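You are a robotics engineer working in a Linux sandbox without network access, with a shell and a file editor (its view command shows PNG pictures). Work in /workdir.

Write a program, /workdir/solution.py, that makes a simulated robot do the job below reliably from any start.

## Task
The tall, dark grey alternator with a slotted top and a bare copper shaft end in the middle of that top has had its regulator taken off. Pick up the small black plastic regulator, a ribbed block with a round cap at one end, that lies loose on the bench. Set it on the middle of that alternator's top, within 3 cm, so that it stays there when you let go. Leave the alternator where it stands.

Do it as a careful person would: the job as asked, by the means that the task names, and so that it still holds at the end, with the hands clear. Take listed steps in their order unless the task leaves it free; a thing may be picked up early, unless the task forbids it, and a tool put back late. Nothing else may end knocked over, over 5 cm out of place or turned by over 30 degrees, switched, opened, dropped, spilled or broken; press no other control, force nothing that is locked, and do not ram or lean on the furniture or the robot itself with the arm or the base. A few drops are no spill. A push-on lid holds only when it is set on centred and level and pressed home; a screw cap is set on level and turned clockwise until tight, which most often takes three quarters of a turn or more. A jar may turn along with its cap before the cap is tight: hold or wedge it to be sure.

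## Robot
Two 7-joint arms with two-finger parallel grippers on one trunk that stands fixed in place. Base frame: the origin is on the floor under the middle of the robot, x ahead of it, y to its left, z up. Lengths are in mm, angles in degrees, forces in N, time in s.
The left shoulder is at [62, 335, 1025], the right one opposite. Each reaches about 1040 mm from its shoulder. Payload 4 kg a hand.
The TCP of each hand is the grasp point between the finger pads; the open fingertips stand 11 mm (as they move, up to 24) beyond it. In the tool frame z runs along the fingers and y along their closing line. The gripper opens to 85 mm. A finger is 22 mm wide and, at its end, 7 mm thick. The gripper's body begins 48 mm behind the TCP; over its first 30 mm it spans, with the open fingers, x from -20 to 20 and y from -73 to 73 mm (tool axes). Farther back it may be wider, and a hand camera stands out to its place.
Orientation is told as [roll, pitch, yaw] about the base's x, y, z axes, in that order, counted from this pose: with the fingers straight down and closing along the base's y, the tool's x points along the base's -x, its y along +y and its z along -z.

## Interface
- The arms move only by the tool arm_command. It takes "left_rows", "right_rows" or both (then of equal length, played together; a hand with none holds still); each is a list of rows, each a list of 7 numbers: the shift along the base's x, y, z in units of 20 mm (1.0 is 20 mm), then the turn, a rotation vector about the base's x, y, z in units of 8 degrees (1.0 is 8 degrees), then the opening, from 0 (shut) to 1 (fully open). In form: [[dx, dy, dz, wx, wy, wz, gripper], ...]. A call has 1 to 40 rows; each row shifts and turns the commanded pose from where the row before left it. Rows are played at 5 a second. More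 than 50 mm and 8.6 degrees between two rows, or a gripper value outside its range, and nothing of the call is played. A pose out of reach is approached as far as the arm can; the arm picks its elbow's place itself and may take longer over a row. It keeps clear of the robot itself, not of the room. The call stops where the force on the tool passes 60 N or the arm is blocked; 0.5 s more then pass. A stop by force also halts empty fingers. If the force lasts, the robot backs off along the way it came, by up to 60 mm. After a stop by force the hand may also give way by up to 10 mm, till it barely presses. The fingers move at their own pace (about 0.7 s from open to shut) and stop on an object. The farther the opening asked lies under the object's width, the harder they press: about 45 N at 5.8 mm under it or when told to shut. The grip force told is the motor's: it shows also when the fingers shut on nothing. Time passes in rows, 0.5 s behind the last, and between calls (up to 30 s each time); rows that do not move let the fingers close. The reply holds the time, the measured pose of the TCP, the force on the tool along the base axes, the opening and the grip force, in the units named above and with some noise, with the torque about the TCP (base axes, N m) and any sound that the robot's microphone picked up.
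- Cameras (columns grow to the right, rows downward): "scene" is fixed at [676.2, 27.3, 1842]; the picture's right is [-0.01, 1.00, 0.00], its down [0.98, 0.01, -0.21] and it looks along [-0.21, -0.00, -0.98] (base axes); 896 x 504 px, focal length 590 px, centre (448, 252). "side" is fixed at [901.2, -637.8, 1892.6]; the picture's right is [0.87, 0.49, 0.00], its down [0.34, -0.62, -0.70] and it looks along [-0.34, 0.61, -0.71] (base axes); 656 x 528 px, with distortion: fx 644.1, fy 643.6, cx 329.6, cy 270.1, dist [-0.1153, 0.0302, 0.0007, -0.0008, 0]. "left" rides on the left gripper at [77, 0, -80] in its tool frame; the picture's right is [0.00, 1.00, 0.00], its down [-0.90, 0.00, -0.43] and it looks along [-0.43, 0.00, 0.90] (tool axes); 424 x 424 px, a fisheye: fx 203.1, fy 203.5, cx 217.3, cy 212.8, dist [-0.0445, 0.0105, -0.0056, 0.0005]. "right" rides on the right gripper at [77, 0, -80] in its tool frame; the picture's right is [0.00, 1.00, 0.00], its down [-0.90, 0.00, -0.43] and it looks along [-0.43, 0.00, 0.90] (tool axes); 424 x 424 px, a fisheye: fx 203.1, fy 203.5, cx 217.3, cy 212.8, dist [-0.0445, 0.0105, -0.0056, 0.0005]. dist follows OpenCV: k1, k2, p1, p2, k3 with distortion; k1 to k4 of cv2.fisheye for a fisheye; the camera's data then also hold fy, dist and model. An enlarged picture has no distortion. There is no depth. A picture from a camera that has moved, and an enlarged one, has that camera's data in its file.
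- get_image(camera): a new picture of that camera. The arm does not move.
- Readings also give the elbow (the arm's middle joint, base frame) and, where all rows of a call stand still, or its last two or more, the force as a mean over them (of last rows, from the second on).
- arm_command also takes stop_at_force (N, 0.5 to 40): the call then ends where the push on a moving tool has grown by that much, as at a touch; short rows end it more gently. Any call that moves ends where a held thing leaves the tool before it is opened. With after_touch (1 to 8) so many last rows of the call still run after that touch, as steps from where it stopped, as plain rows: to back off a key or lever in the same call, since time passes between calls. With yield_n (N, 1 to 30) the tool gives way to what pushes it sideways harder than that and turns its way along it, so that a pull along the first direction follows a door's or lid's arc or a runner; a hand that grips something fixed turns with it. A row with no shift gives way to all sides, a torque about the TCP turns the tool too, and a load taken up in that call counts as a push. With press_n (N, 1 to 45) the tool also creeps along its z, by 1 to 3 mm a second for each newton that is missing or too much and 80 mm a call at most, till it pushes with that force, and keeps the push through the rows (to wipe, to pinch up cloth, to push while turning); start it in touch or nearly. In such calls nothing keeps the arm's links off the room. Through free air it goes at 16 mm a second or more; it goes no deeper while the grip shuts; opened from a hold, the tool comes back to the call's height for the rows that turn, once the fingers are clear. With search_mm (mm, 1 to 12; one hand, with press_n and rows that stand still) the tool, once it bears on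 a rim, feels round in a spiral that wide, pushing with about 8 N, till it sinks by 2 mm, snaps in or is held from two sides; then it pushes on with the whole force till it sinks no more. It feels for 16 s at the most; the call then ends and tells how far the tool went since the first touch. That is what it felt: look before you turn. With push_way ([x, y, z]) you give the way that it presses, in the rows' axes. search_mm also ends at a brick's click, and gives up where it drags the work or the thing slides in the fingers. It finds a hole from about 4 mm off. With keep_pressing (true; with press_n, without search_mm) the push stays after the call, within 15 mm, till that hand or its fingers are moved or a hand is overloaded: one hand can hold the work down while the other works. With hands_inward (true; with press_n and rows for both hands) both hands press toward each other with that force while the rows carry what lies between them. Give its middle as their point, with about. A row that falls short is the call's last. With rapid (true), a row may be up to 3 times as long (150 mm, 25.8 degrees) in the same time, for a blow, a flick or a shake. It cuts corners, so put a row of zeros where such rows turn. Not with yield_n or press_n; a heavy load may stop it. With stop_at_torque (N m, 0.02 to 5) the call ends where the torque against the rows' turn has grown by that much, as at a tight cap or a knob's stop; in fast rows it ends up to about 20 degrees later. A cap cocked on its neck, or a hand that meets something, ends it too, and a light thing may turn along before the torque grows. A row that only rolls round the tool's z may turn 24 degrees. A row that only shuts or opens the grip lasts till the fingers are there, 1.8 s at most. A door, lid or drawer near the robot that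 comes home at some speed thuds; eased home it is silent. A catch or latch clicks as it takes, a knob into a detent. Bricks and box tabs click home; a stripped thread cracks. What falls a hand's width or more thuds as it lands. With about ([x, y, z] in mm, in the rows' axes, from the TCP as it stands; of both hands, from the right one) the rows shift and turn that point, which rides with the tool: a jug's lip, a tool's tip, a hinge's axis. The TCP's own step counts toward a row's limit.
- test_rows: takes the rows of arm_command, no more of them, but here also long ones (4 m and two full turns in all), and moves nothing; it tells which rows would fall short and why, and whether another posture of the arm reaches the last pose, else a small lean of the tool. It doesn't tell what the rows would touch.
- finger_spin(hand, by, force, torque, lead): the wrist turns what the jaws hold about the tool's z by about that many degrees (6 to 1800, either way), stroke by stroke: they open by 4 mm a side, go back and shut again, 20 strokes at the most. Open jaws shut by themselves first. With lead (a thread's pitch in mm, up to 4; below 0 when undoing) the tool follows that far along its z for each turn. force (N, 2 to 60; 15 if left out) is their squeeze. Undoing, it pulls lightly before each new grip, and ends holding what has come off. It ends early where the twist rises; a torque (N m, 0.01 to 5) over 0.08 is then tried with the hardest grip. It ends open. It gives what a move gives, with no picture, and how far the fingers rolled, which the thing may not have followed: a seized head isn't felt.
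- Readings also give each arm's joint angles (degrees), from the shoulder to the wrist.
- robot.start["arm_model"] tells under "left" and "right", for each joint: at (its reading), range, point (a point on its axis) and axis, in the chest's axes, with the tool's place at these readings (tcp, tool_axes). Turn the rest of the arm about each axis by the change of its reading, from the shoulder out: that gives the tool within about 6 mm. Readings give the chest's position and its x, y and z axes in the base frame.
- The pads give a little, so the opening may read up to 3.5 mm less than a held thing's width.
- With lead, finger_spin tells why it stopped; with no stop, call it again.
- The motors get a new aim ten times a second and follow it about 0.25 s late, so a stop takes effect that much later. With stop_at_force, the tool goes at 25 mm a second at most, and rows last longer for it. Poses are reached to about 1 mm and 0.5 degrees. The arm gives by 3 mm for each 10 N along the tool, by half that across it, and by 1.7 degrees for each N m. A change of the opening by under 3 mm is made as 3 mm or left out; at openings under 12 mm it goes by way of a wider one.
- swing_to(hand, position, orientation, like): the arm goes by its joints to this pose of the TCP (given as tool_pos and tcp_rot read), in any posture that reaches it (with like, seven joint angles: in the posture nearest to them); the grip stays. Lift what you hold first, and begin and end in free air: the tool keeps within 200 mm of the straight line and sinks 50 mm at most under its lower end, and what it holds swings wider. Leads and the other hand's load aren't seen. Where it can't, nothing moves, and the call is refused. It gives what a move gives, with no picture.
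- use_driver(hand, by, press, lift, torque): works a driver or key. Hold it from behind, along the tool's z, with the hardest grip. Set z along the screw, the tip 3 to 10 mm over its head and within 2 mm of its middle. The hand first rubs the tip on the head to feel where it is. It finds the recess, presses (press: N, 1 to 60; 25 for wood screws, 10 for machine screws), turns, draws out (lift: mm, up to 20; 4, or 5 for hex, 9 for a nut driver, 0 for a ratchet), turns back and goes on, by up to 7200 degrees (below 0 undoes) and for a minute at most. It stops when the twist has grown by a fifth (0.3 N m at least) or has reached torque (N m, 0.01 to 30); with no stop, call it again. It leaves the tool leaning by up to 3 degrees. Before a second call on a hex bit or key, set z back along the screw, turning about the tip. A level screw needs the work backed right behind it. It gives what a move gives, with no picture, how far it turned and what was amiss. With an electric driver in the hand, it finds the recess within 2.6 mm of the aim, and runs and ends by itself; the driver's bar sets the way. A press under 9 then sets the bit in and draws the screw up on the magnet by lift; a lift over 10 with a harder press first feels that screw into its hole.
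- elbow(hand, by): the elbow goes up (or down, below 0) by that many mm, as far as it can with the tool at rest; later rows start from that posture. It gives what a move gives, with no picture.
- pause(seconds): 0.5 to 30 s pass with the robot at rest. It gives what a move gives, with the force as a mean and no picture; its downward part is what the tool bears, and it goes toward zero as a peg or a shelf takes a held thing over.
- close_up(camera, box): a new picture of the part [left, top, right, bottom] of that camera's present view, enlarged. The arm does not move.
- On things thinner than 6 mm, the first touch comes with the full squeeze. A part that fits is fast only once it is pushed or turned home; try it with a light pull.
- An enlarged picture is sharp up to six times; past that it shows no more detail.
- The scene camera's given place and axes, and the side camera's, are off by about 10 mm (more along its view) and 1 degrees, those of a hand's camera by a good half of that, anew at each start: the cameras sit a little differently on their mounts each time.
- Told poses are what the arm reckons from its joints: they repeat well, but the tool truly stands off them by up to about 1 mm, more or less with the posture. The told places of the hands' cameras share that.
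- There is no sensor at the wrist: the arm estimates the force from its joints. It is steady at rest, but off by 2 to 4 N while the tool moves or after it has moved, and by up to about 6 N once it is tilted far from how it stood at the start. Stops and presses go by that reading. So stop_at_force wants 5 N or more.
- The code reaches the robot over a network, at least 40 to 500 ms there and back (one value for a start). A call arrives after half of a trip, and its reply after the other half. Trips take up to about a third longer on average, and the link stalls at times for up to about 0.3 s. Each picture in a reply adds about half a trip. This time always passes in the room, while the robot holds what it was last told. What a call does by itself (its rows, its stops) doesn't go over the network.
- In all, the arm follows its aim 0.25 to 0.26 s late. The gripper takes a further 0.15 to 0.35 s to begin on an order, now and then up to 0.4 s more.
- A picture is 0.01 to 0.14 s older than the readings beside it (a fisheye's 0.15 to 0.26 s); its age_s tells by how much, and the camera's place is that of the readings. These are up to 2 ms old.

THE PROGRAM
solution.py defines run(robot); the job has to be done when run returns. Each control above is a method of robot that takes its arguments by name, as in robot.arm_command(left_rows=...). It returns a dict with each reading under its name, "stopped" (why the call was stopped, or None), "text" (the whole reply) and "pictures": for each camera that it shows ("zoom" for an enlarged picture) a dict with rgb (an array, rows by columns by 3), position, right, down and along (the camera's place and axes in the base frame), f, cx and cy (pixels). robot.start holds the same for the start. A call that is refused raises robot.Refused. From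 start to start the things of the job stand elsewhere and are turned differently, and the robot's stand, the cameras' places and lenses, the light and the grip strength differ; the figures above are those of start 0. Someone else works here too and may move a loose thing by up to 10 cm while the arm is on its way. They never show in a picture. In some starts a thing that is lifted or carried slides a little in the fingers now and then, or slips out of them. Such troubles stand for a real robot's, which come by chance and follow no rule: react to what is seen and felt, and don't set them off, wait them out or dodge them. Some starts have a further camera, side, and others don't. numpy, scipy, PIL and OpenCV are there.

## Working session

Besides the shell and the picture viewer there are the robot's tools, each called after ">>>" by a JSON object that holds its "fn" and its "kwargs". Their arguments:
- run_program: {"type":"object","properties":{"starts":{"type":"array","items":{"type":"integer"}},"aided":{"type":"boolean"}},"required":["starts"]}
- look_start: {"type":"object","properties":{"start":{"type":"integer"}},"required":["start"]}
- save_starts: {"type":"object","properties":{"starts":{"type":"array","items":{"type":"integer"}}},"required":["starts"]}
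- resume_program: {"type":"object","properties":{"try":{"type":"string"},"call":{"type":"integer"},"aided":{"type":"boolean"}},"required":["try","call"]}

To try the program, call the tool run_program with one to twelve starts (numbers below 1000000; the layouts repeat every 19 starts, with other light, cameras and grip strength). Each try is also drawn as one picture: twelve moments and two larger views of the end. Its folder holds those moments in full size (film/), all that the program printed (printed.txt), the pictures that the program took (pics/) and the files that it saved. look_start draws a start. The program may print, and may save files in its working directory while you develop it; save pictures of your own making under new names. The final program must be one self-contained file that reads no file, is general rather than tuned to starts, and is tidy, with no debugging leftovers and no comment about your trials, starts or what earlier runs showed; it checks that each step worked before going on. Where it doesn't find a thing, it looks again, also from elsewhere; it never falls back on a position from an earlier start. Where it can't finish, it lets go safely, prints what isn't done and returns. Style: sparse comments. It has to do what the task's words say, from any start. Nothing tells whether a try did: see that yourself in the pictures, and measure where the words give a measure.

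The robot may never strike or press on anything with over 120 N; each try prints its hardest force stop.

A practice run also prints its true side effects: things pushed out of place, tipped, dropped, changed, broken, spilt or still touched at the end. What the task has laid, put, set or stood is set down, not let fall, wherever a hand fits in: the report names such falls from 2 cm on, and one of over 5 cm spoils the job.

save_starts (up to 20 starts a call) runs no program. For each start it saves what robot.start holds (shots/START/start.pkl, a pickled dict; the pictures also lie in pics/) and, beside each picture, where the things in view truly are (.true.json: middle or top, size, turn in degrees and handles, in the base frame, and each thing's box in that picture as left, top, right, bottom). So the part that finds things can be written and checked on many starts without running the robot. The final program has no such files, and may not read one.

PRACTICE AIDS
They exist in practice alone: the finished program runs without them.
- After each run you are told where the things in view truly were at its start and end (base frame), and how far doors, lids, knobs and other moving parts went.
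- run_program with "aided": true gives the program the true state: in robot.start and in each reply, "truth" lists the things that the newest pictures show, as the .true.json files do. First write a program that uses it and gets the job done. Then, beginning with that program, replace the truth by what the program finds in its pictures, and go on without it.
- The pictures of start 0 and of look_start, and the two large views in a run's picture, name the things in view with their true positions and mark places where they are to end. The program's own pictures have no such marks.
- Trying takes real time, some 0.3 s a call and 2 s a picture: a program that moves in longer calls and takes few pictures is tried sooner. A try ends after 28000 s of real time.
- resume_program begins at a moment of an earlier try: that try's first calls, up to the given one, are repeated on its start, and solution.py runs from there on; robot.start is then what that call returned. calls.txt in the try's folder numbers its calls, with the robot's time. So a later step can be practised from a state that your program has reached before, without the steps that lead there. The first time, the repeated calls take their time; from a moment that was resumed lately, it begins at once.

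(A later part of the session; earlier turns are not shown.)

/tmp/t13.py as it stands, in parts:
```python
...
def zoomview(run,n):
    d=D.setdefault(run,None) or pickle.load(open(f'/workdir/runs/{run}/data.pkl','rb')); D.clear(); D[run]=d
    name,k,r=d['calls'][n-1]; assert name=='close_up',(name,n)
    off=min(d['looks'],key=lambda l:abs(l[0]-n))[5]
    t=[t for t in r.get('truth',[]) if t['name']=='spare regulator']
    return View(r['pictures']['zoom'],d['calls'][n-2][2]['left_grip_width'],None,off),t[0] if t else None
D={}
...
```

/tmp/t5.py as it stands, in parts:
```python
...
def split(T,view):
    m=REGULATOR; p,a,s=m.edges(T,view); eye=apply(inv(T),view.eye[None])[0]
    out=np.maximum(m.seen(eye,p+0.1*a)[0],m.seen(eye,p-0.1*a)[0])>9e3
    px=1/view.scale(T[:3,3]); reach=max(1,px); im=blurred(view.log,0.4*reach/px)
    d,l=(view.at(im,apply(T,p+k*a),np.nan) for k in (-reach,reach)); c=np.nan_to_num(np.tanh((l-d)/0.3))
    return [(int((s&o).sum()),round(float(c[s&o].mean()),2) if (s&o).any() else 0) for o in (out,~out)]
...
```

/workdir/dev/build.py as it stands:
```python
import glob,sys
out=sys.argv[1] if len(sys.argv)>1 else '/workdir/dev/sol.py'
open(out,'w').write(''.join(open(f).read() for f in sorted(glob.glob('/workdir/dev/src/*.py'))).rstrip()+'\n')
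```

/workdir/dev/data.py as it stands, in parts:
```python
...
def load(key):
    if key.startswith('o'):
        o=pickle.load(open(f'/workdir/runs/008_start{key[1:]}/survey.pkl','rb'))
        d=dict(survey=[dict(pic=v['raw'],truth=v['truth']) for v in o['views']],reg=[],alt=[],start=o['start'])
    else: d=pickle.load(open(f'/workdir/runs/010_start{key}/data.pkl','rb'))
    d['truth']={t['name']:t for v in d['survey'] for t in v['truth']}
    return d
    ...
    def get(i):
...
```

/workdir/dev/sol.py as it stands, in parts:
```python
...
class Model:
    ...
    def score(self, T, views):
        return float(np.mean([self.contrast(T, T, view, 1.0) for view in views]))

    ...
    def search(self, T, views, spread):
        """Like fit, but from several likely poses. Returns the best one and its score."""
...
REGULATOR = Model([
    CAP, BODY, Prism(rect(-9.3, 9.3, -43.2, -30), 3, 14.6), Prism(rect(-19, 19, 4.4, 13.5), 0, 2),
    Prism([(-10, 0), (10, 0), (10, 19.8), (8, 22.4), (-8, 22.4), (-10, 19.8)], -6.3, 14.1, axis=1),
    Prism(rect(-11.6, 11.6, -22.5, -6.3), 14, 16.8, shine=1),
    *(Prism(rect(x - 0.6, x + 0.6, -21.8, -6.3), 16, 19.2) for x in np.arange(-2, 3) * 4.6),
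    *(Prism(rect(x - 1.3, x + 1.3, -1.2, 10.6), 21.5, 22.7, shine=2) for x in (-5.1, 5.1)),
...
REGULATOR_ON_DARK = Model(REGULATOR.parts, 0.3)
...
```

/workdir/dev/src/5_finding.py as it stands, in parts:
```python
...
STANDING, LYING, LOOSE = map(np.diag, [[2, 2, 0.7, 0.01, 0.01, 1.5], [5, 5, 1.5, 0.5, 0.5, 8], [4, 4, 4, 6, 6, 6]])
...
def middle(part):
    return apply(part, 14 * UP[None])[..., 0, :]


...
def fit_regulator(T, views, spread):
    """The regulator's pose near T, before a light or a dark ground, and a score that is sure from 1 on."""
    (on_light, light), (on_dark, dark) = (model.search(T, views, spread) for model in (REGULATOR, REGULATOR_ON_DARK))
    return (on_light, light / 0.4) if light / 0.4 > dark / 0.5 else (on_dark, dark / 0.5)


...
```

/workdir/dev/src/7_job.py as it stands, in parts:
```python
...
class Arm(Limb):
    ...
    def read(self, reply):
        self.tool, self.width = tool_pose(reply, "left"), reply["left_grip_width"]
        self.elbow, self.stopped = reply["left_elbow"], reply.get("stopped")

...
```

>>> {"fn": "run_program", "kwargs": {"starts": [14,3], "aided": true}}

```text
start 14: the program ran to its end; ended at 210 s after 79 calls; force stops 0; side effects: none; picture: runs/024_start14/film.png
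truly, at the start (base frame, mm): spare regulator middle [879.0, 138.0, 894.0], turned 180.0 degrees; dirty alternator middle [725.0, -108.0, 956.0], turned -78.0 degrees; red test probe middle [634.0, 1.0, 885.0], turned -22.0 degrees; black test probe middle [669.0, -61.0, 885.0], turned -26.0 degrees
truly, at the end (base frame, mm): spare regulator middle [731.0, -109.0, 1037.0], turned -135.0 degrees; dirty alternator middle [725.0, -108.0, 956.0], turned -78.0 degrees; wrench socket middle [837.0, 113.0, 1070.0], turned to 0.0 degrees (shut 0.0, open 360.0); cordless impact wrench middle [869.0, -7.0, 1013.0], turned 105.0 degrees; red test probe middle [634.0, 1.0, 885.0], turned -22.0 degrees; black test probe middle [669.0, -61.0, 885.0], turned -26.0 degrees; multimeter dial middle [753.0, 162.0, 915.0], turned to 0.0 degrees (shut -100.0, open 100.0); battery release button middle [861.0, 24.0, 914.0], slid to -0.0 (shut 0.0, open 2.0); red test lead middle [601.0, 35.0, 831.0]; digital multimeter middle [762.0, 163.0, 901.0], turned -86.0 degrees; wrench battery middle [874.0, -24.0, 901.0], turned 105.0 degrees; yellow hold button middle [778.0, 184.0, 912.0], slid to -0.0 (shut 0.0, open 2.0); vented cover middle [839.0, -155.0, 891.0], turned -82.0 degrees; small nut middle [854.0, -90.0, 882.0], turned -90.0 degrees; black test lead middle [601.0, 4.0, 806.0]; flat bit middle [702.0, 246.0, 890.0], turned -114.0 degrees
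truly, parts that move: wrench socket turns from 0 (shut) to 360 (open) degrees: 0 at the start, 0 to 0 on the way, 0 at the end; multimeter dial turns from -100 (shut) to 100 (open) degrees: 0 at the start, 0 to 0 on the way, 0 at the end; battery release button slides from 0 (shut) to 2 (open) mm: -0 at the start, -0 to -0 on the way, -0 at the end; yellow hold button slides from 0 (shut) to 2 (open) mm: -0 at the start, -0 to -0 on the way, -0 at the end; red spray button slides from 0 (shut) to 2 (open) mm: -0 at the start, -0 to -0 on the way, -0 at the end; wrench trigger slides from 0 (shut) to 7 (open) mm: -0 at the start, -0 to -0 on the way, -0 at the end; red tin lid turns from 0 (shut) to 180 (open) degrees: 180 at the start, 180 to 180 on the way, 180 at the end
Done: the regulator rests on the alternator, 6 mm from the middle.

start 3: the program ran to its end; ended at 240 s after 79 calls; force stops 0; side effects: none; picture: runs/024_start3/film.png
truly, at the start (base frame, mm): spare regulator middle [720.0, 95.0, 894.0], turned -9.0 degrees; dirty alternator middle [675.0, -58.0, 956.0], turned -78.0 degrees; red test probe middle [584.0, 51.0, 885.0], turned -22.0 degrees; black test probe middle [619.0, -11.0, 885.0], turned -26.0 degrees; red test lead middle [551.0, 85.0, 831.0]; cross bit middle [613.0, 310.0, 890.0], turned -103.0 degrees
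truly, at the end (base frame, mm): spare regulator middle [679.0, -54.0, 1037.0], turned 3.0 degrees; dirty alternator middle [675.0, -58.0, 956.0], turned -78.0 degrees; wrench socket middle [787.0, 163.0, 1070.0], turned to 0.0 degrees (shut 0.0, open 360.0); cordless impact wrench middle [819.0, 43.0, 1013.0], turned 105.0 degrees; black test probe middle [619.0, -11.0, 885.0], turned -26.0 degrees; red test probe middle [584.0, 51.0, 885.0], turned -22.0 degrees; multimeter dial middle [703.0, 212.0, 915.0], turned to 0.0 degrees (shut -100.0, open 100.0); wrench battery middle [824.0, 26.0, 901.0], turned 105.0 degrees; yellow hold button middle [728.0, 234.0, 912.0], slid to -0.0 (shut 0.0, open 2.0); digital multimeter middle [712.0, 213.0, 901.0], turned -86.0 degrees; small nut middle [804.0, -40.0, 882.0], turned -90.0 degrees; vented cover middle [789.0, -105.0, 891.0], turned -82.0 degrees; red test lead middle [551.0, 85.0, 831.0]; red spray button middle [777.0, 384.0, 1079.0], slid to -0.0 (shut 0.0, open 2.0); claw rotor middle [951.0, -43.0, 944.0], turned -120.0 degrees; flat bit middle [652.0, 296.0, 890.0], turned -114.0 degrees
truly, parts that move: wrench trigger slides from 0 (shut) to 7 (open) mm: -0 at the start, -0 to -0 on the way, -0 at the end; wrench socket turns from 0 (shut) to 360 (open) degrees: 0 at the start, 0 to 0 on the way, 0 at the end; multimeter dial turns from -100 (shut) to 100 (open) degrees: 0 at the start, 0 to 0 on the way, 0 at the end; yellow hold button slides from 0 (shut) to 2 (open) mm: -0 at the start, -0 to -0 on the way, -0 at the end; red spray button slides from 0 (shut) to 2 (open) mm: -0 at the start, -0 to -0 on the way, -0 at the end; red tin lid turns from 0 (shut) to 180 (open) degrees: 180 at the start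, 180 to 180 on the way, 180 at the end; battery release button slides from 0 (shut) to 2 (open) mm: -0 at the start, -0 to -0 on the way, -0 at the end
Done: the regulator rests on the alternator, 5 mm from the middle.
```

```bash
cd /workdir; cat dev/lg.py; python3 dev/lg.py 024_start14 | cut -c1-220 | sed -n '14,200p'
```

```text
import sys,re
# prints a run's log without the survey moves
for d in sys.argv[1:]:
    print('==',d)
    for l in open(f'/workdir/runs/{d}/log.txt'):
        if 'gNone' in l and 'w85' in l or 'calibrate' in l or ' test every' in l or ' zoom' in l and '-z' not in d and 0: continue
        l=re.sub(r' +',' ',l.rstrip()); l=re.sub(r'F\[[^]]*\] ','',l); l=l.replace('the force on the tool changed by as much as was asked','TOUCH'); l=re.sub(r'; the commanded.*','',l)
        l=re.sub(r'\(\d+\.\ds\) ','',l).replace('.0,',',').replace('.0]',']').replace('(left hand)','').replace('[ ','[')
        print(l[:200])
 picks 6
 w42 [873.9 156.8 910.2] lean 37 az 126 flip roll 62 slack -5.0
 w42 [874.4 155.7 910.4] lean 37 az 124 flip roll 65 slack -5.4
 w29 [871.6 113.6 916.2] lean 43 az 130 low roll -93 slack -0.9
 route 37 poses left -4.0
#48 106.4s 6rows gNone [670.1 126.4 1232.7] lean 25 az 178 low q567 [3, 93, 102] w64.3 | reg [879, 138, 894] yaw 180.0 tilt 0
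#49 113.7s 15rows g15 [723.6 196.3 1180.6] lean 24 az 162 flip q567 [-8, 85, 96] w64.3 | reg [879, 138, 894] yaw 180.0 tilt 0
#50 121.5s 15rows g15 [813.6 186.9 1024.9] lean 31 az 132 flip q567 [-25, 70, 74] w64.3 | reg [879, 138, 894] yaw 180.0 tilt 0
#51 125.5s 7rows g15 [854.5 183.9 953.4] lean 37 az 126 flip q567 [-32, 66, 64] w64.3 | reg [879, 138, 894] yaw 180.0 tilt 0
#53 zoom | reg [879, 138, 894] yaw 180.0 tilt 0
 fit_regulator #53 1v score 1.78 err [1.4 1.5 1.6] tilt 0/0 yaw 180/180.0
 fit_regulator #53 3v score 1.50 err [1.5 -0.9 0.7] tilt 0/0 yaw 180/180.0
#54 132.4s 4rows g10 [874.8 156. 909.7] lean 37 az 126 flip q567 [-31, 65, 62] w64.3 | reg [879, 138, 894] yaw 180.0 tilt 0
#56 zoom | reg [879, 138, 894] yaw 180.0 tilt 0
 fit_regulator #56 1v score 1.92 err [0.9 1.9 1.3] tilt 0/0 yaw -180/180.0
 fit_regulator #56 3v score 1.57 err [1.1 1.6 1.5] tilt 0/0 yaw -180/180.0
#57 139.1s 6rows gNone [874.4 156.3 909.9] lean 37 az 126 flip q567 [-31, 64, 62] w42.5 | reg [878, 137, 894] yaw -180.0 tilt 0
#58 142.4s 4rows g15 [874.2 156.9 978.4] lean 37 az 127 flip q567 [-30, 76, 54] w42.5 | reg [878, 137, 962] yaw -180.0 tilt 0
 seat [715.2 -101.2 1052.9] lean 37 az 170 flip
 route 52 poses left 4.9
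#59 152.7s 15rows g15 [748.5 200.8 1075.4] lean 37 az 127 flip q567 [-33, 65, 65] w42.5 | reg [753, 182, 1060] yaw -178.0 tilt 0
#60 158.7s 15rows g15 [733.9 71.4 1104.6] lean 32 az 145 flip q567 [-20, 62, 27] w42.5 | reg [743, 56, 1088] yaw -161.0 tilt 5
#61 164.7s 15rows g15 [718.7 -59.3 1133.2] lean 34 az 163 flip q567 [-11, 69, -9] w42.5 | reg [731, -71, 1118] yaw -143.0 tilt 3
#62 167.7s 7rows g15 [715.4 -101.5 1089.6] lean 37 az 170 flip q567 [-8, 62, -22] w42.5 | reg [730, -112, 1075] yaw -135.0 tilt 0
#64 zoom | reg [730, -112, 1075] yaw -136.0 tilt 0
 fit_held #64 scores 0.63 0.83 sight 0.92 err [1.4 0.5 -1.2] tilt 2/0 yaw -136/-136.0
#66 zoom | reg [730, -112, 1075] yaw -135.0 tilt 0
 search alt score 0.71 [727. -107.4 1026.1] rpy [0. 0. 11.]
 seat [716.5 -98.9 1055.7] lean 35 az 172 flip
#67 179.3s 1rows g15 [716.8 -98.5 1090.7] lean 35 az 171 flip q567 [-8, 66, -22] w42.5 | reg [731, -109, 1076] yaw -135.0 tilt 2
#68 182.9s 15rows g5 [716.6 -98.6 1061.2] lean 35 az 172 flip q567 [-7, 61, -22] w42.5 | reg [731, -109, 1046] yaw -135.0 tilt 2
#69 184.9s 7rows g5 [716.9 -98.9 1051.8] lean 35 az 171 flip q567 [-7, 59, -22] w42.5 | reg [731, -109, 1037] yaw -135.0 tilt 2
#71 zoom | reg [731, -109, 1037] yaw -135.0 tilt 2
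 fit_held #71 scores 0.54 0.83 sight 0.92 err [1.7 0.1 -1.6] tilt 1/2 yaw -136/-135.0
 balanced True
#72 195.1s 6rows gNone [717. -99.1 1051.8] lean 35 az 171 flip q567 [-7, 59, -22] w56.4 | reg [731, -109, 1037] yaw -135.0 tilt 0
#73 197.9s 3rows g15 [684.4 -94. 1092.7] lean 35 az 171 flip q567 [-6, 62, -23] w56.4 | reg [731, -109, 1037] yaw -135.0 tilt 0
#74 198.8s 1rows g15 [685.7 -94.9 1096.5] lean 35 az 172 flip q567 [-6, 62, -24] w56.4 | reg [731, -109, 1037] yaw -135.0 tilt 0
#76 zoom | reg [731, -109, 1037] yaw -135.0 tilt 0
 fit_regulator #76 1v score 1.65 err [1.5 -0.1 -0.3] tilt 3/0 yaw -135/-135.0
 fit_regulator #76 1v score 1.65 err [1.5 -0.1 -0.2] tilt 3/0 yaw -135/-135.0
 route 14 poses left 31.8
#77 209.1s 14rows g15 [630.3 -28.9 1211.4] lean 32 az 150 flip q567 [-11, 73, 3] w56.4 | reg [731, -109, 1037] yaw -135.0 tilt 0
#79 zoom | reg [731, -109, 1037] yaw -135.0 tilt 0
 fit_regulator #79 1v score 1.79 err [1.9 -0.9 -1.2] tilt 3/0 yaw -135/-135.0
 fit_regulator #79 2v score 1.70 err [1.3 -0.3 0.4] tilt 3/0 yaw -135/-135.0
>> Done: the regulator rests on the alternator, 6 mm from the middle.
```

```bash
cd /workdir; python3 dev/lg.py 023_start25 | grep -E "identify|picks|  w[0-9]|fit_reg|>>|DROP" | cut -c1-200; echo; python3 dev/lg.py 023_start31 | grep -E "identify|picks|  w[0-9]|fit_reg|>>|DROP" | cut -c1-200
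```

```text
 identify #48 2 views score 0.78 0.77 [751. 117. 896.1] tilt 0 true [[752, 117, 894], 110, 0]
 picks 10
 fit_regulator #54 1v score 2.09 err [-0.5 -1.5 0.9] tilt 0/0 yaw 110/110.0
 fit_regulator #54 3v score 1.53 err [-0.7 -0.3 0.9] tilt 0/0 yaw 110/110.0
 fit_regulator #57 1v score 1.91 err [-0.5 -1.6 0.7] tilt 0/0 yaw 110/110.0
 fit_regulator #57 3v score 1.67 err [-0.5 -1.4 0.5] tilt 0/0 yaw 110/110.0
DROP from [811.7 118.3 986.2]
>> Not yet: practice drop.
 identify #109 2 views score 0.63 0.41 [804.2 99.7 891.2] tilt 168 true [[805, 99, 890], -169, 167]
 picks 6
 fit_regulator #118 1v score 1.21 err [0.4 2.4 1.7] tilt 168/167 yaw -168/-169.0
 fit_regulator #118 3v score 1.43 err [-0.7 0.8 0.9] tilt 168/167 yaw -169/-169.0
 fit_regulator #121 1v score 0.72 err [2.5 -3.2 0. ] tilt 167/167 yaw -169/-169.0
>> Not yet: the regulator is no longer where it was.
 identify #173 2 views score 0.67 0.43 [804.6 99.6 891.7] tilt 168 true [[805, 99, 890], -169, 167]
 picks 6
 fit_regulator #181 1v score 1.08 err [1. 1. 1.8] tilt 168/167 yaw -168/-169.0
 fit_regulator #181 3v score 1.50 err [-0.3 0.6 1.6] tilt 168/167 yaw -169/-169.0
 fit_regulator #184 1v score 0.84 err [2.8 -4.1 0.3] tilt 168/167 yaw -168/-169.0
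>> Not yet: the regulator is no longer where it was.
 identify #237 2 views score 0.66 0.43 [805.3 99. 890.1] tilt 168 true [[805, 99, 890], -169, 167]
 picks 6
 fit_regulator #246 1v score 1.09 err [3.3 -4.1 -1.7] tilt 168/167 yaw -168/-169.0
 fit_regulator #246 1v score 1.06 err [3. -4.3 -1.8] tilt 168/167 yaw -169/-169.0
 fit_regulator #249 1v score 0.91 err [2.8 -7.1 -1.3] tilt 168/167 yaw -167/-165.0
>> Not yet: the regulator is no longer where it was.
 identify #303 2 views score 0.66 0.50 [807.7 98. 891. ] tilt 168 true [[808, 98, 890], -165, 167]
 picks 6
 fit_regulator #310 1v score 0.97 err [1.8 -3.5 -0.8] tilt 168/167 yaw -165/-165.0
>> Not yet: the regulator is no longer where it was.
 identify #361 2 views score 0.65 0.49 [806.7 97.7 892. ] tilt 168 true [[808, 98, 890], -165, 167]
 picks 6
 fit_regulator #370 1v score 1.03 err [0.9 0.2 1.4] tilt 168/167 yaw -165/-165.0
 fit_regulator #370 3v score 1.38 err [-0.9 -0.4 1.4] tilt 168/167 yaw -166/-165.0
 fit_regulator #373 1v score 0.46 err [2.1 -3.8 -0.1] tilt 168/167 yaw -166/-165.0
>> Not yet: the regulator is no longer where it was.
 identify #427 2 views score 0.65 0.47 [807.1 97.8 891.5] tilt 168 true [[808, 98, 890], -165, 167]
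 picks 6
 fit_regulator #436 1v score 0.93 err [1.4 -2.5 0.1] tilt 168/167 yaw -165/-165.0
>> Not yet: the regulator is no longer where it was.
>> Not done: the regulator is not known to rest on the middle of the alternator.

 identify #47 2 views score 0.71 0.61 [690.2 59.4 895.8] tilt 0 true [[691, 60, 894], 10, 0]
 picks 12
 fit_regulator #53 1v score 2.08 err [-0.4 0. 0.8] tilt 0/0 yaw 10/10.0
 fit_regulator #53 3v score 1.84 err [-0.3 -0.3 0.6] tilt 0/0 yaw 10/10.0
 fit_regulator #56 1v score 1.70 err [-0.6 0.2 0.5] tilt 0/0 yaw 10/10.0
 fit_regulator #56 3v score 1.83 err [-0.5 0. 0.4] tilt 0/0 yaw 10/10.0
DROP from [698.3 27.9 964. ]
>> Not yet: practice drop.
 identify #110 2 views score 0.81 0.79 [691.2 61.7 891.3] tilt 168 true [[691, 62, 890], -1, 167]
 picks 4
 fit_regulator #119 1v score 1.32 err [1.3 -1.6 0.7] tilt 168/167 yaw -2/-1.0
 fit_regulator #119 3v score 1.69 err [0.8 -0.4 1. ] tilt 168/167 yaw -2/-1.0
 fit_regulator #122 1v score 1.04 err [1.5 -1.4 1.2] tilt 168/167 yaw -2/-1.0
 fit_regulator #122 3v score 1.34 err [1.2 -0.5 1.3] tilt 168/167 yaw -2/-1.0
>> Not yet: the regulator had to be set down for a new grasp.
 identify #191 2 views score 0.74 0.67 [632.8 47.1 894.4] tilt 0 true [[633, 47, 894], -47, 0]
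 picks 12
 fit_regulator #198 1v score 2.05 err [-0.4 0.9 -0.4] tilt 0/0 yaw -47/-47.0
 fit_regulator #198 3v score 1.82 err [-0.3 0.5 -0.7] tilt 0/0 yaw -47/-47.0
 fit_regulator #202 1v score 1.67 err [-0.2 1.1 -0.7] tilt 0/0 yaw -47/-47.0
 fit_regulator #202 3v score 1.77 err [-0.4 0.7 -0.9] tilt 0/0 yaw -47/-47.0
DROP from [677.2 43. 971.6]
>> Not yet: practice drop.
 identify #253 2 views score 0.70 0.35 [753.2 66.1 890.5] tilt 168 true [[753, 67, 890], -127, 167]
 picks 6
 fit_regulator #263 1v score 1.31 err [3.8 -2.5 -0.9] tilt 168/167 yaw -126/-127.0
 fit_regulator #263 1v score 1.32 err [4.1 -2.7 -1.1] tilt 168/167 yaw -126/-127.0
 fit_regulator #266 1v score 0.98 err [3.5 -1.3 -0.5] tilt 168/167 yaw -126/-126.0
>> Not yet: the regulator is no longer where it was.
 identify #320 2 views score 0.71 0.46 [757.6 69.2 890.7] tilt 168 true [[758, 69, 890], -126, 167]
 picks 6
 fit_regulator #330 1v score 1.30 err [2.1 -0.6 -0. ] tilt 168/167 yaw -126/-126.0
 fit_regulator #330 3v score 1.59 err [-0.4 0.3 1.1] tilt 168/167 yaw -126/-126.0
 fit_regulator #333 1v score 0.90 err [1.7 -0.4 1. ] tilt 168/167 yaw -126/-126.0
 fit_regulator #333 3v score 1.07 err [0.3 0.3 1.2] tilt 168/167 yaw -126/-126.0
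>> Not yet: the regulator had to be set down for a new grasp.
 identify #397 2 views score 0.84 0.81 [651.7 50.9 894.7] tilt 0 true [[652, 51, 894], 115, 0]
 picks 12
 fit_regulator #405 1v score 1.93 err [-0.6 -1.2 -0.5] tilt 0/0 yaw 115/115.0
 fit_regulator #405 3v score 1.92 err [-0.3 -0.7 -0.3] tilt 0/0 yaw 115/115.0
 fit_regulator #408 1v score 1.73 err [-0.7 -1.4 -0.4] tilt 0/0 yaw 115/115.0
 fit_regulator #408 3v score 1.73 err [-0.5 -1.1 -0.5] tilt 0/0 yaw 115/115.0
DROP from [665.5 -94.9 1060.7]
>> Not yet: practice drop.
 identify #456 1 views none true [[326, 182, 10], -20, 167]
 identify #464 2 views none true [[326, 182, 10], -20, 167]
>> Not yet: the regulator was not found.
>> Not done: the regulator is not known to rest on the middle of the alternator.
```

```bash
cd /workdir; cat dev/looks.py; cat /tmp/t13.py | head -30; python3 dev/looks.py 023_start25:118,121,246,249 023_start31:263,266,330,333
```

```text
import sys; sys.path.insert(0,'/workdir/dev')
from data import *
def looks(run):
    d=pickle.load(open(f'/workdir/runs/{run}/data.pkl','rb')); out=[]
    for n,isreg,T0,(T,score),width,offset in d['looks']:
        r=d['calls'][n-1][2]
        out.append(dict(n=n,reg=isreg,T0=T0,T=T,score=score,view=View(r['pictures']['zoom'],width,None,offset),truth={t['name']:t for t in r.get('truth',[])}))
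    return out
def tile(ims,cols=4):
    ims=list(ims)+[np.zeros_like(ims[0])]*(-len(ims)%cols)
    return np.vstack([np.hstack(ims[i:i+cols]) for i in range(0,len(ims),cols)])
if __name__=='__main__':
    ims=[]
    for a in sys.argv[1:]:
        run,ns=a.split(':'); L=looks(run)
        for n in map(int,ns.split(',')):
            l=[x for x in L if x['n']==n]; v=l[0]['view']; S=380
            im=draw(REGULATOR,l[0]['T'],v,S)
            if len(l)>1 and not l[-1]['reg']:
                p,_,s=ALTERNATOR.edges(l[-1]['T'],v)
                for u,w in v.project(apply(l[-1]['T'],p))*S/424: cv2.circle(im,(int(u),int(w)),1,(0,0,255),-1)
            cv2.putText(im,f"{run[4:]} #{n} "+' '.join(f"{x['score']:.2f}" for x in l),(4,14),0,0.5,(0,255,255),1); ims.append(im)
    cv2.imwrite('/workdir/pics/a.png',tile(ims))
import sys; sys.path.insert(0,'/workdir/dev')
from data import *
def zoomview(run,n):
    d=D.setdefault(run,None) or pickle.load(open(f'/workdir/runs/{run}/data.pkl','rb')); D.clear(); D[run]=d
    name,k,r=d['calls'][n-1]; assert name=='close_up',(name,n)
    off=min(d['looks'],key=lambda l:abs(l[0]-n))[5]
    t=[t for t in r.get('truth',[]) if t['name']=='spare regulator']
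    return View(r['pictures']['zoom'],d['calls'][n-2][2]['left_grip_width'],None,off),t[0] if t else None
D={}
def guess_true(t):
    T=pose([*t['centre'][:2],880.8])@turn('z',t['yaw'])
    return [T@turn('z',a)@RESTS[int(t['tilt']>90)] for a in (0,180)]
if __name__=='__main__':
    ims=[]
    for run,n in (('022_start21',164),('022_start22',256),('022_start22',379),('022_start23',229),('022_start23',238),('022_start24',170),('022_start22',318),('022_start23',235)):
        v,t=zoomview(run,n)
        T,sc=max((REGULATOR.search(g,[v],LYING) for g in guess_true(t)),key=lambda f:f[1]); print(run,n,sc,middle(T)-t['centre'])
        ims.append(draw(REGULATOR,T,v,400,65))
    cv2.imwrite('pics/a.png',np.vstack([np.hstack(ims[:4]),np.hstack(ims[4:])]))
```

View /workdir/pics/a.png

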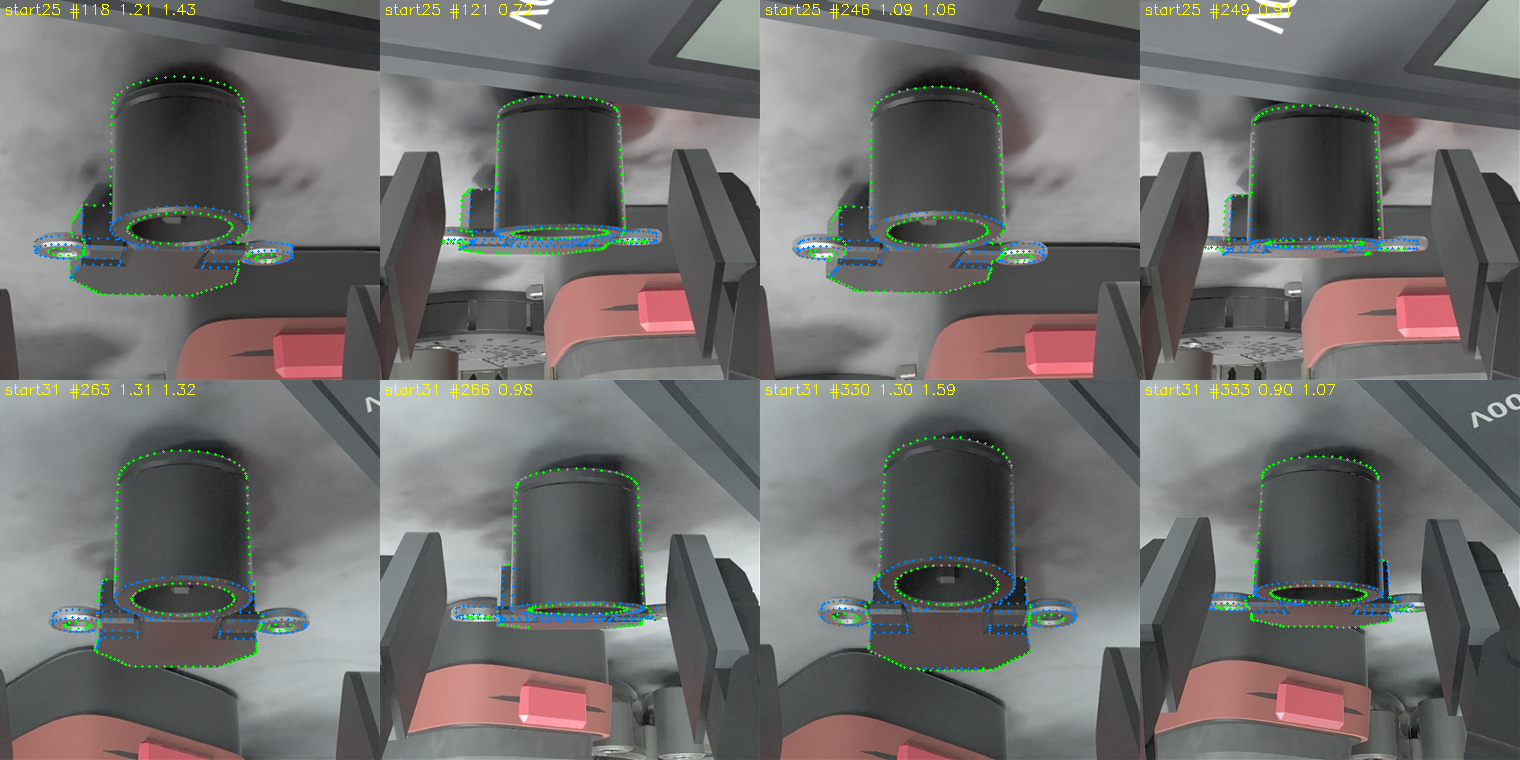

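```bash
cd /workdir; cat dev/data.py | head -60; cat > /tmp/t16.py <<'EOF'
import sys; sys.path.insert(0,'/workdir/dev'); sys.path.insert(0,'/tmp')
from data import *
from t13 import zoomview, D
import re
def sure(T,views): return max(REGULATOR.score(T,views)/0.4, REGULATOR_ON_DARK.score(T,views)/0.5)
for run in sys.argv[1:]:
    d=pickle.load(open(f'/workdir/runs/{run}/data.pkl','rb')); D.clear(); D[run]=d
    log=open(f'/workdir/runs/{run}/log.txt').read().split('\n')
    zooms=[i+1 for i,c in enumerate(d['calls']) if c[0]=='close_up']
    close=[];part=None;done=set()
    for l in log:
        m=re.search(r'identify \S+ #(\d+) (\d) views score',l)
        if m:
            n=int(m[1]); close=[zoomview(run,z)[0] for z in [z for z in zooms if z<=n][-int(m[2]):]]; part=None; continue
        if 'fit_held' in l: close=[]; part=None
        m=re.search(r'fit_regulator \S+ #(\d+) 1v',l)
        if m and int(m[1]) not in done and close:
            n=int(m[1]); done.add(n); v,t=zoomview(run,n)
            first=part is None
            if first: part=[x for x in d['looks'] if x[0]==n][0][2]
            sp=LYING if d['calls'][n-3][1].get('stop_at_force')!=10 else LYING/2
            alone,s=fit_regulator(part,[v],sp)
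            tog=fit_regulator(part,[*close[-2:],v],sp/2)[0]; st=sure(tog,[v])
            c=t['centre'] if t else np.zeros(3)
            print(run,n,f"last {middle(part)-c} alone {s:.2f} {middle(alone)-c} together {st:.2f} {middle(tog)-c} ratio {st/s:.2f} tilt {t and t['tilt']}")
            if st>max(0.45,0.7*s): close=[*close[-2:],v]; part=tog
            else: close=[v]; part=alone; print('    MOVED' if s>1 else '    LOST')
EOF
python3 /tmp/t16.py 023_start25 023_start31 023_start30 2>&1 | cut -c1-170; grep -l "no longer where\|has moved\|not lie still" runs/*/log.txt
```

```text
import pickle,sys,time,os
sys.path.insert(0,'/workdir/dev')
import subprocess; subprocess.run([sys.executable,'/workdir/dev/build.py'])
from sol import *
np.set_printoptions(precision=2,suppress=True,linewidth=170)
def load(key):
    if key.startswith('o'):
        o=pickle.load(open(f'/workdir/runs/008_start{key[1:]}/survey.pkl','rb'))
        d=dict(survey=[dict(pic=v['raw'],truth=v['truth']) for v in o['views']],reg=[],alt=[],start=o['start'])
    else: d=pickle.load(open(f'/workdir/runs/010_start{key}/data.pkl','rb'))
    d['truth']={t['name']:t for v in d['survey'] for t in v['truth']}
    return d
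def calibrated(key):
    d=load(key); views=[View(v['pic'],85) for v in d['survey']]
    f=f'/workdir/dev/cal_{key}.pkl'
    if not os.path.exists(f):
        t=time.time(); m,pts=calibrate(views); print('cal',time.time()-t)
        pickle.dump((m,pts,[inv(v.told)@v.pose for v in views]),open(f,'wb'))
    m,pts,offs=pickle.load(open(f,'rb'))
    for v,o in zip(views,offs): v.mount(o)
    d.update(views=views,mount=m,points=pts)
    return d
KEYS=['0','1','7','o0','o8','o14','o18']
def roomof(key,fresh=False):
    d=calibrated(key); f=f'/workdir/dev/room_{key}.pkl'
    if fresh or not os.path.exists(f):
        t=time.time(); r=Room(d['views'],d['points'][:,2]); print(key,'room',round(time.time()-t),r.bench)
        pickle.dump(r,open(f,'wb'))
    d['room']=pickle.load(open(f,'rb')); return d
def truepose(t,kind):
    c=np.array(t['centre'],float)
    if kind=='reg': return pose(c-[0,0,14],[0,0,t['yaw']])
    return pose([c[0],c[1],1023],[0,0,t['yaw']+90])
def draw(model,T,v,size=600,half=None):
    k=size/v.grey.shape[1]; o=np.zeros(2)
    im=(255*(v.rgb[...,::-1]/255)**0.6).astype('u1')
    if half:
        h=half*v.scale(T[:3,3]); o=v.project(T[:3,3])-h; k=size/(2*h)
    im=cv2.warpAffine(im,np.array([[k,0,-o[0]*k],[0,k,-o[1]*k]]),(size,size),flags=cv2.INTER_CUBIC)
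    p,a,s=model.edges(T,v)
    for (u,w),ss in zip((v.project(apply(T,p))-o)*k,s): cv2.circle(im,(int(u*8),int(w*8)),8,(0,255,0) if ss else (255,128,0),-1,shift=3)
    return im
def col(z,top=280):
    c=cv2.applyColorMap(np.clip(z/top*255,0,255).astype('u1'),cv2.COLORMAP_TURBO); c[z<=0]=0; return c
def roompic(r,alt,S=3):
    x0,y0=((alt[:2]+[-140,-160]-r.corner[:2])/4).astype(int); W,H=170,100
    o=r.corner+np.array([x0,y0,0])*4
    def show(m,marks):
        im=cv2.resize(col(m),None,fx=S,fy=S,interpolation=0)
        for a,b,rr in marks: cv2.circle(im,(int(b/4*S),int(a/4*S)),int(rr/4*S),(255,255,255),1)
        return im
    sub=r.solid[x0:x0+H,y0:y0+W]; zz=5+4*np.arange(1,81)
    a=alt-o; mk=[(a[0],a[1],68),(a[0]+112,a[1]+221,12)]
    out=[show((sub*zz).max(2),mk),show((sub*zz)[:,:,:25].max(2),mk)]
    for y in (150,221):
        j=int((a[1]+y)/4); m=np.pad((sub[:,j-1:j+2].any(1)*zz).T[::-1],((20,0),(0,0))); xr=a[0]+112+(221-y)*.268
        out.append(show(m,[(400-(1070-o[2]),xr,12 if y>200 else 32)]))
    return np.hstack(out)
def surveys(run):
    """every survey of a debug run, calibrated, with its room"""
023_start25 54 last [-0.98 -0.04  2.13] alone 2.09 [-0.54 -1.46  0.87] together 0.73 [-0.91 -0.28  1.69] ratio 0.35 tilt 0
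    MOVED
023_start25 57 last [-0.54 -1.46  0.87] alone 1.90 [-0.53 -1.61  0.69] together 1.90 [-0.53 -1.52  0.75] ratio 1.00 tilt 0
023_start25 118 last [-0.83  0.72  1.22] alone 1.19 [0.47 1.96 1.46] together 1.08 [-0.64  0.8   0.89] ratio 0.90 tilt 167
023_start25 121 last [-0.64  0.8   0.89] alone 0.70 [ 2.65 -3.61 -0.09] together 0.45 [-0.44  1.1   1.16] ratio 0.64 tilt 167
    LOST
023_start25 181 last [-0.36  0.62  1.71] alone 1.01 [ 2.   -2.18  0.12] together 1.07 [-0.25  0.62  1.59] ratio 1.06 tilt 167
023_start25 184 last [-0.25  0.62  1.59] alone 0.87 [ 2.45 -4.79  0.28] together 0.43 [0.15 0.69 1.71] ratio 0.50 tilt 167
    LOST
023_start25 246 last [ 0.29 -0.01  0.14] alone 1.01 [ 2.8  -4.53 -1.89] together 1.03 [ 0.31 -0.01  0.38] ratio 1.02 tilt 167
023_start25 249 last [-2.69  0.99  0.38] alone 0.76 [ 2.08 -4.07 -0.07] together 0.33 [-2.56  1.13  0.53] ratio 0.43 tilt 167
    LOST
023_start25 310 last [-0.33  0.02  1.03] alone 0.92 [ 1.68 -2.87 -0.53] together 0.91 [-0.21 -0.01  0.9 ] ratio 0.99 tilt 167
023_start25 370 last [-1.29 -0.28  2.03] alone 1.09 [ 2.02 -2.93 -0.31] together 0.91 [-1.   -0.28  1.38] ratio 0.84 tilt 167
023_start25 373 last [-1.   -0.28  1.38] alone 0.47 [ 2.16 -3.95 -0.08] together 0.35 [0.07 0.02 1.2 ] ratio 0.75 tilt 167
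    LOST
023_start25 436 last [-0.87 -0.21  1.46] alone 1.03 [ 2.86 -3.32 -0.82] together 0.99 [-0.73 -0.21  1.32] ratio 0.96 tilt 167
023_start31 53 last [-0.78 -0.61  1.79] alone 2.08 [-0.39  0.03  0.83] together 2.01 [-0.37 -0.27  0.88] ratio 0.97 tilt 0
023_start31 56 last [-0.37 -0.27  0.88] alone 1.67 [-0.63  0.25  0.67] together 1.65 [-0.49  0.01  0.68] ratio 0.99 tilt 0
023_start31 119 last [ 0.17 -0.35  1.25] alone 1.32 [ 1.29 -1.57  0.75] together 1.24 [ 0.78 -0.4   1.12] ratio 0.94 tilt 167
023_start31 122 last [ 0.78 -0.4   1.12] alone 1.04 [ 1.48 -1.35  1.18] together 1.06 [ 1.19 -0.42  1.37] ratio 1.02 tilt 167
023_start31 198 last [-0.18  0.11  0.35] alone 2.05 [-0.39  0.89 -0.38] together 2.03 [-0.29  0.48 -0.39] ratio 0.99 tilt 0
023_start31 202 last [-0.29  0.48 -0.39] alone 1.67 [-0.19  1.15 -0.52] together 1.64 [-0.37  0.72 -0.98] ratio 0.98 tilt 0
023_start31 263 last [ 0.21 -0.91  0.46] alone 1.31 [ 3.78 -2.47 -0.92] together 1.27 [ 0.22 -0.83  0.89] ratio 0.97 tilt 167
023_start31 266 last [-4.78 -2.83  0.89] alone 1.14 [-1.31  1.53  1.13] together 0.29 [-4.8  -2.65  1.1 ] ratio 0.26 tilt 167
    MOVED
023_start31 330 last [-0.43  0.23  0.75] alone 1.30 [ 2.08 -0.63 -0.01] together 1.33 [-0.5   0.32  1.26] ratio 1.02 tilt 167
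023_start31 333 last [-0.5   0.32  1.26] alone 0.94 [ 1.5  -0.26  1.05] together 0.84 [0.05 0.51 1.29] ratio 0.89 tilt 167
023_start31 405 last [-0.35 -0.12  0.67] alone 1.93 [-0.59 -1.21 -0.52] together 1.71 [-0.36 -0.68  0.19] ratio 0.89 tilt 0
023_start31 408 last [-0.36 -0.68  0.19] alone 1.73 [-0.65 -1.37  0.05] together 1.68 [-0.52 -1.07 -0.09] ratio 0.97 tilt 0
023_start30 58 last [-1.62 -0.01  0.29] alone 1.99 [-1.72  1.18  0.35] together 1.94 [-1.69  0.67  0.41] ratio 0.97 tilt 0
023_start30 61 last [-1.69  0.67  0.41] alone 1.70 [-1.84  1.19  0.47] together 1.70 [-1.76  1.1   0.47] ratio 0.99 tilt 0
023_start30 122 last [-1.13  0.21  0.35] alone 1.34 [-0.06  1.15  0.06] together 1.25 [-1.17  0.26  0.6 ] ratio 0.93 tilt 167
023_start30 125 last [-1.17  0.26  0.6 ] alone 1.32 [-0.73  1.18  0.57] together 1.22 [-1.25  0.38  0.69] ratio 0.92 tilt 167
023_start30 193 last [-0.63  0.33  0.01] alone 1.85 [-1.52  0.14  0.73] together 1.82 [-1.14  0.15  1.02] ratio 0.99 tilt 4
023_start30 196 last [-1.14  0.15  1.02] alone 1.46 [-1.95  0.12  0.85] together 1.36 [-1.27  0.11  1.2 ] ratio 0.93 tilt 4
023_start30 259 last [-1.56 -0.42  2.62] alone 1.68 [-1.38  0.33 -0.56] together 1.53 [-1.   -0.04 -0.06] ratio 0.91 tilt 0
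023_start30 263 last [-1.   -0.04 -0.06] alone 1.58 [-1.76  0.15 -0.73] together 1.51 [-1.42  0.32 -0.26] ratio 0.95 tilt 0
023_start30 323 last [-1.65  0.18  2.23] alone 1.76 [0.38 1.45 0.06] together 0.87 [-1.64  0.38  2.29] ratio 0.49 tilt 0
    MOVED
023_start30 326 last [0.38 1.45 0.06] alone 1.34 [ 0.69  1.62 -0.  ] together 1.33 [ 0.54  1.52 -0.01] ratio 0.99 tilt 0
023_start30 387 last [-1.42  0.14  0.3 ] alone 2.06 [-1.94 -0.35  0.55] together 2.05 [-1.59 -0.04  0.29] ratio 0.99 tilt 0
023_start30 390 last [-1.59 -0.04  0.29] alone 2.02 [-2.02 -0.48  0.5 ] together 2.01 [-1.81 -0.26  0.38] ratio 1.00 tilt 0
runs/017_start18/log.txt
runs/017_start2/log.txt
runs/017_start5/log.txt
runs/018_start18/log.txt
runs/022_start21/log.txt
runs/022_start22/log.txt
runs/022_start23/log.txt
runs/023_start25/log.txt
runs/023_start31/log.txt
```

```bash
cd /workdir; grep -E "^#(257|26[0-8]|32[0-9]|33[0-2]) " runs/023_start30/log.txt | cut -c1-200; python3 - <<'EOF'
import sys; sys.path.insert(0,'/workdir/dev')
from data import *
d=pickle.load(open('/workdir/runs/023_start30/data.pkl','rb'))
for n in (260,261,264,265,266,267):
    name,k,r=d['calls'][n-1]; print(n,np.array(k['left_rows']).sum(0)[:6]*[20,20,20,8,8,8], r['left_tool_pos'], r['left_tcp_rot'], r['left_moment'], r['left_joint angles'], r['left_elbow'])
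print(d['calls'][264][2]['text'])
EOF
```

```text
#257 670.2s 10rows g15 [717.4 121.2 928.1] lean 65 az 140 flip q567 [-131, 38, 162] F[0.8, -1.5, 2.2] w64.3 | reg [778.0, 79.0, 894.0] yaw -103.0 tilt 0   
#260 677.0s 4rows g10 [756.4  91.3 901.9] lean 65 az 141 flip q567 [-132, 37, 158] F[-0.5, 1.3, 2.3] w64.0 | reg [778.0, 79.0, 894.0] yaw -103.0 tilt 0   
#261 677.8s 1rows g10 [756.4  91.3 901.4] lean 64 az 141 flip q567 [-133, 37, 158] F[-1.7, 2.9, 0.1] w64.0 | reg [778.0, 79.0, 894.0] yaw -103.0 tilt 0   
#263 zoom | reg [778.0, 79.0, 894.0] yaw -103.0 tilt 0
#264 684.1s 6rows gNone [757.4  88.1 904.8] lean 65 az 141 flip q567 [-133, 37, 158] F[-0.3, -1.8, 5.4] w41.6 | reg [777.0, 77.0, 894.0] yaw -101.0 tilt 0   
#265 685.2s 1rows g15 [756.3  88.5 913.6] lean 64 az 141 flip q567 [-131, 35, 155] F[0.3, -2.5, -4.2] w41.6 | reg [776.0, 78.0, 902.0] yaw -101.0 tilt 1   
#266 686.0s 1rows g15 [756.7  87.6 915.2] lean 64 az 141 flip q567 [-130, 35, 155] F[-1.9, -1.6, -10.4] w41.6 | reg [777.0, 77.0, 904.0] yaw -101.0 tilt 2   
#267 687.6s 5rows gNone [756.8  87.4 916.4] lean 64 az 140 flip q567 [-130, 35, 155] F[-1.9, -1.9, -10.3] w41.6 | reg [777.0, 77.0, 905.0] yaw -101.0 tilt 2   
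#268 692.9s 15rows g15 [739.1 125.6 936. ] lean 66 az 141 flip q567 [-128, 39, 155] F[0.5, -2.0, 1.7] w22.8 | reg [771.0, 96.0, 894.0] yaw -78.0 tilt 0 stopped in row 5 (left hand): the held thing lef
#320 815.4s 15rows g15 [ 699.1  125.3 1103.2] lean 25 az 169 low q567 [-7, 66, 120] F[0.6, -1.4, 1.0] w50.8 | reg [771.0, 96.0, 894.0] yaw -78.0 tilt 0   
#321 822.2s 13rows g15 [773.4 121.6 968.1] lean 27 az 153 low q567 [-13, 50, 150] F[0.5, -0.2, 1.8] w50.8 | reg [771.0, 96.0, 894.0] yaw -78.0 tilt 0   
#323 zoom | reg [771.0, 96.0, 894.0] yaw -78.0 tilt 0
#324 829.0s 4rows g10 [797.1 111.3 918.7] lean 27 az 153 low q567 [-14, 47, 150] F[0.3, -1.8, 2.5] w50.8 | reg [771.0, 96.0, 894.0] yaw -78.0 tilt 0   
#326 zoom | reg [771.0, 96.0, 894.0] yaw -78.0 tilt 0
#327 835.3s 6rows gNone [796.7 111.1 920.1] lean 27 az 153 low q567 [-14, 47, 150] F[-0.5, -0.6, 5.2] w32.0 | reg [771.0, 97.0, 894.0] yaw -77.0 tilt 1   
#328 836.2s 1rows g15 [796.8 111.  926.5] lean 27 az 153 low q567 [-14, 48, 150] F[0.7, -2.2, 2.2] w29.6 | reg [772.0, 99.0, 898.0] yaw -81.0 tilt 8   
#329 837.0s 1rows g15 [796.7 111.  928. ] lean 27 az 153 low q567 [-14, 48, 150] F[1.5, -2.3, 0.3] w29.1 | reg [772.0, 99.0, 898.0] yaw -82.0 tilt 10   
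#330 842.8s 8rows g15 [738.9 161.8 956.3] lean 27 az 159 low q567 [-13, 43, 146] F[1.7, -1.7, 0.6] w0.0 | reg [772.0, 147.0, 894.0] yaw -61.0 tilt 0 stopped in row 8 (left hand): the held thing left t
#331 844.4s 5rows gNone [739.1 161.7 956.3] lean 27 az 159 low q567 [-13, 43, 146] F[1.7, -1.9, 1.0] w0.0 | reg [772.0, 147.0, 894.0] yaw -61.0 tilt 0   
#332 852.9s 15rows g15 [ 671.1   67.7 1091.9] lean 27 az 159 low q567 [-6, 60, 131] F[0.9, -2.0, 1.1] w0.0 | reg [772.0, 147.0, 894.0] yaw -61.0 tilt 0   
260 [ 39.52 -31.92 -25.52   0.33   0.24   0.39] [756.4, 91.3, 901.9] [-0.9, 64.6, 139.7] [0.16, 0.38, 0.15] [4.0, 49.1, -5.0, 98.9, -132.2, 37.2, 157.8] [377.0, 312.9, 1300.0]
261 [ 0.42 -1.72  0.78 -0.31 -0.    0.07] [756.4, 91.3, 901.4] [0.0, 64.5, 140.9] [0.19, 0.28, 0.05] [4.1, 49.1, -5.0, 99.0, -132.6, 37.0, 157.6] [377.2, 311.8, 1299.8]
264 [0. 0. 0. 0. 0. 0.] [757.4, 88.1, 904.8] [0.0, 65.0, 140.9] [0.17, 0.44, 0.21] [4.5, 49.1, -5.0, 98.9, -133.1, 37.4, 157.7] [377.1, 311.0, 1301.1]
265 [ 0.  0. 14.  0.  0.  0.] [756.3, 88.5, 913.6] [0.3, 64.2, 141.1] [0.51, 0.59, 0.11] [4.2, 47.7, -5.4, 98.7, -131.0, 35.4, 155.4] [370.0, 313.0, 1308.0]
266 [ 1.1  -0.4   5.2  -0.4  -0.7   0.07] [756.7, 87.6, 915.2] [1.0, 64.2, 141.7] [0.67, 0.9, 0.1] [4.0, 47.6, -5.6, 98.5, -130.3, 35.1, 154.6] [370.0, 313.9, 1309.0]
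267 [0. 0. 0. 0. 0. 0.] [756.8, 87.4, 916.4] [1.0, 64.3, 141.6] [0.68, 0.9, 0.08] [4.0, 47.5, -5.7, 98.4, -130.3, 35.2, 154.6] [370.0, 313.9, 1309.0]
clock: 685.2
left_tool_pos: [756.3, 88.5, 913.6]
left_tcp_rot: [0.3, 64.2, 141.1]
left_ft_force: [0.3, -2.5, -4.2]
left_moment: [0.51, 0.59, 0.11]
left_grip_width: 41.6
left_grasp_force: 39.3
left_joint angles: [4.2, 47.7, -5.4, 98.7, -131.0, 35.4, 155.4]
left_elbow: [370.0, 313.0, 1308.0]
right_tool_pos: [330.6, -329.9, 1200.2]
right_tcp_rot: [0.0, 0.0, 0.1]
right_ft_force: [-1.8, -2.2, -3.5]
right_moment: [0.23, -0.25, 0.09]
right_grip_width: 85.2
right_grasp_force: 0.1
right_joint angles: [34.6, -6.8, 29.3, 83.7, 3.5, 102.2, 175.3]
right_elbow: [24.8, -362.0, 1443.0]
left joints allow a turn about the tool's z of: [120.0, -360.0]
chest position: [0.2, -0.3, 1024.7]
chest axes: [[1.0, 0.0, -0.0001], [0.0, 1.0, 0.0], [0.0001, 0.0, 1.0]]
```

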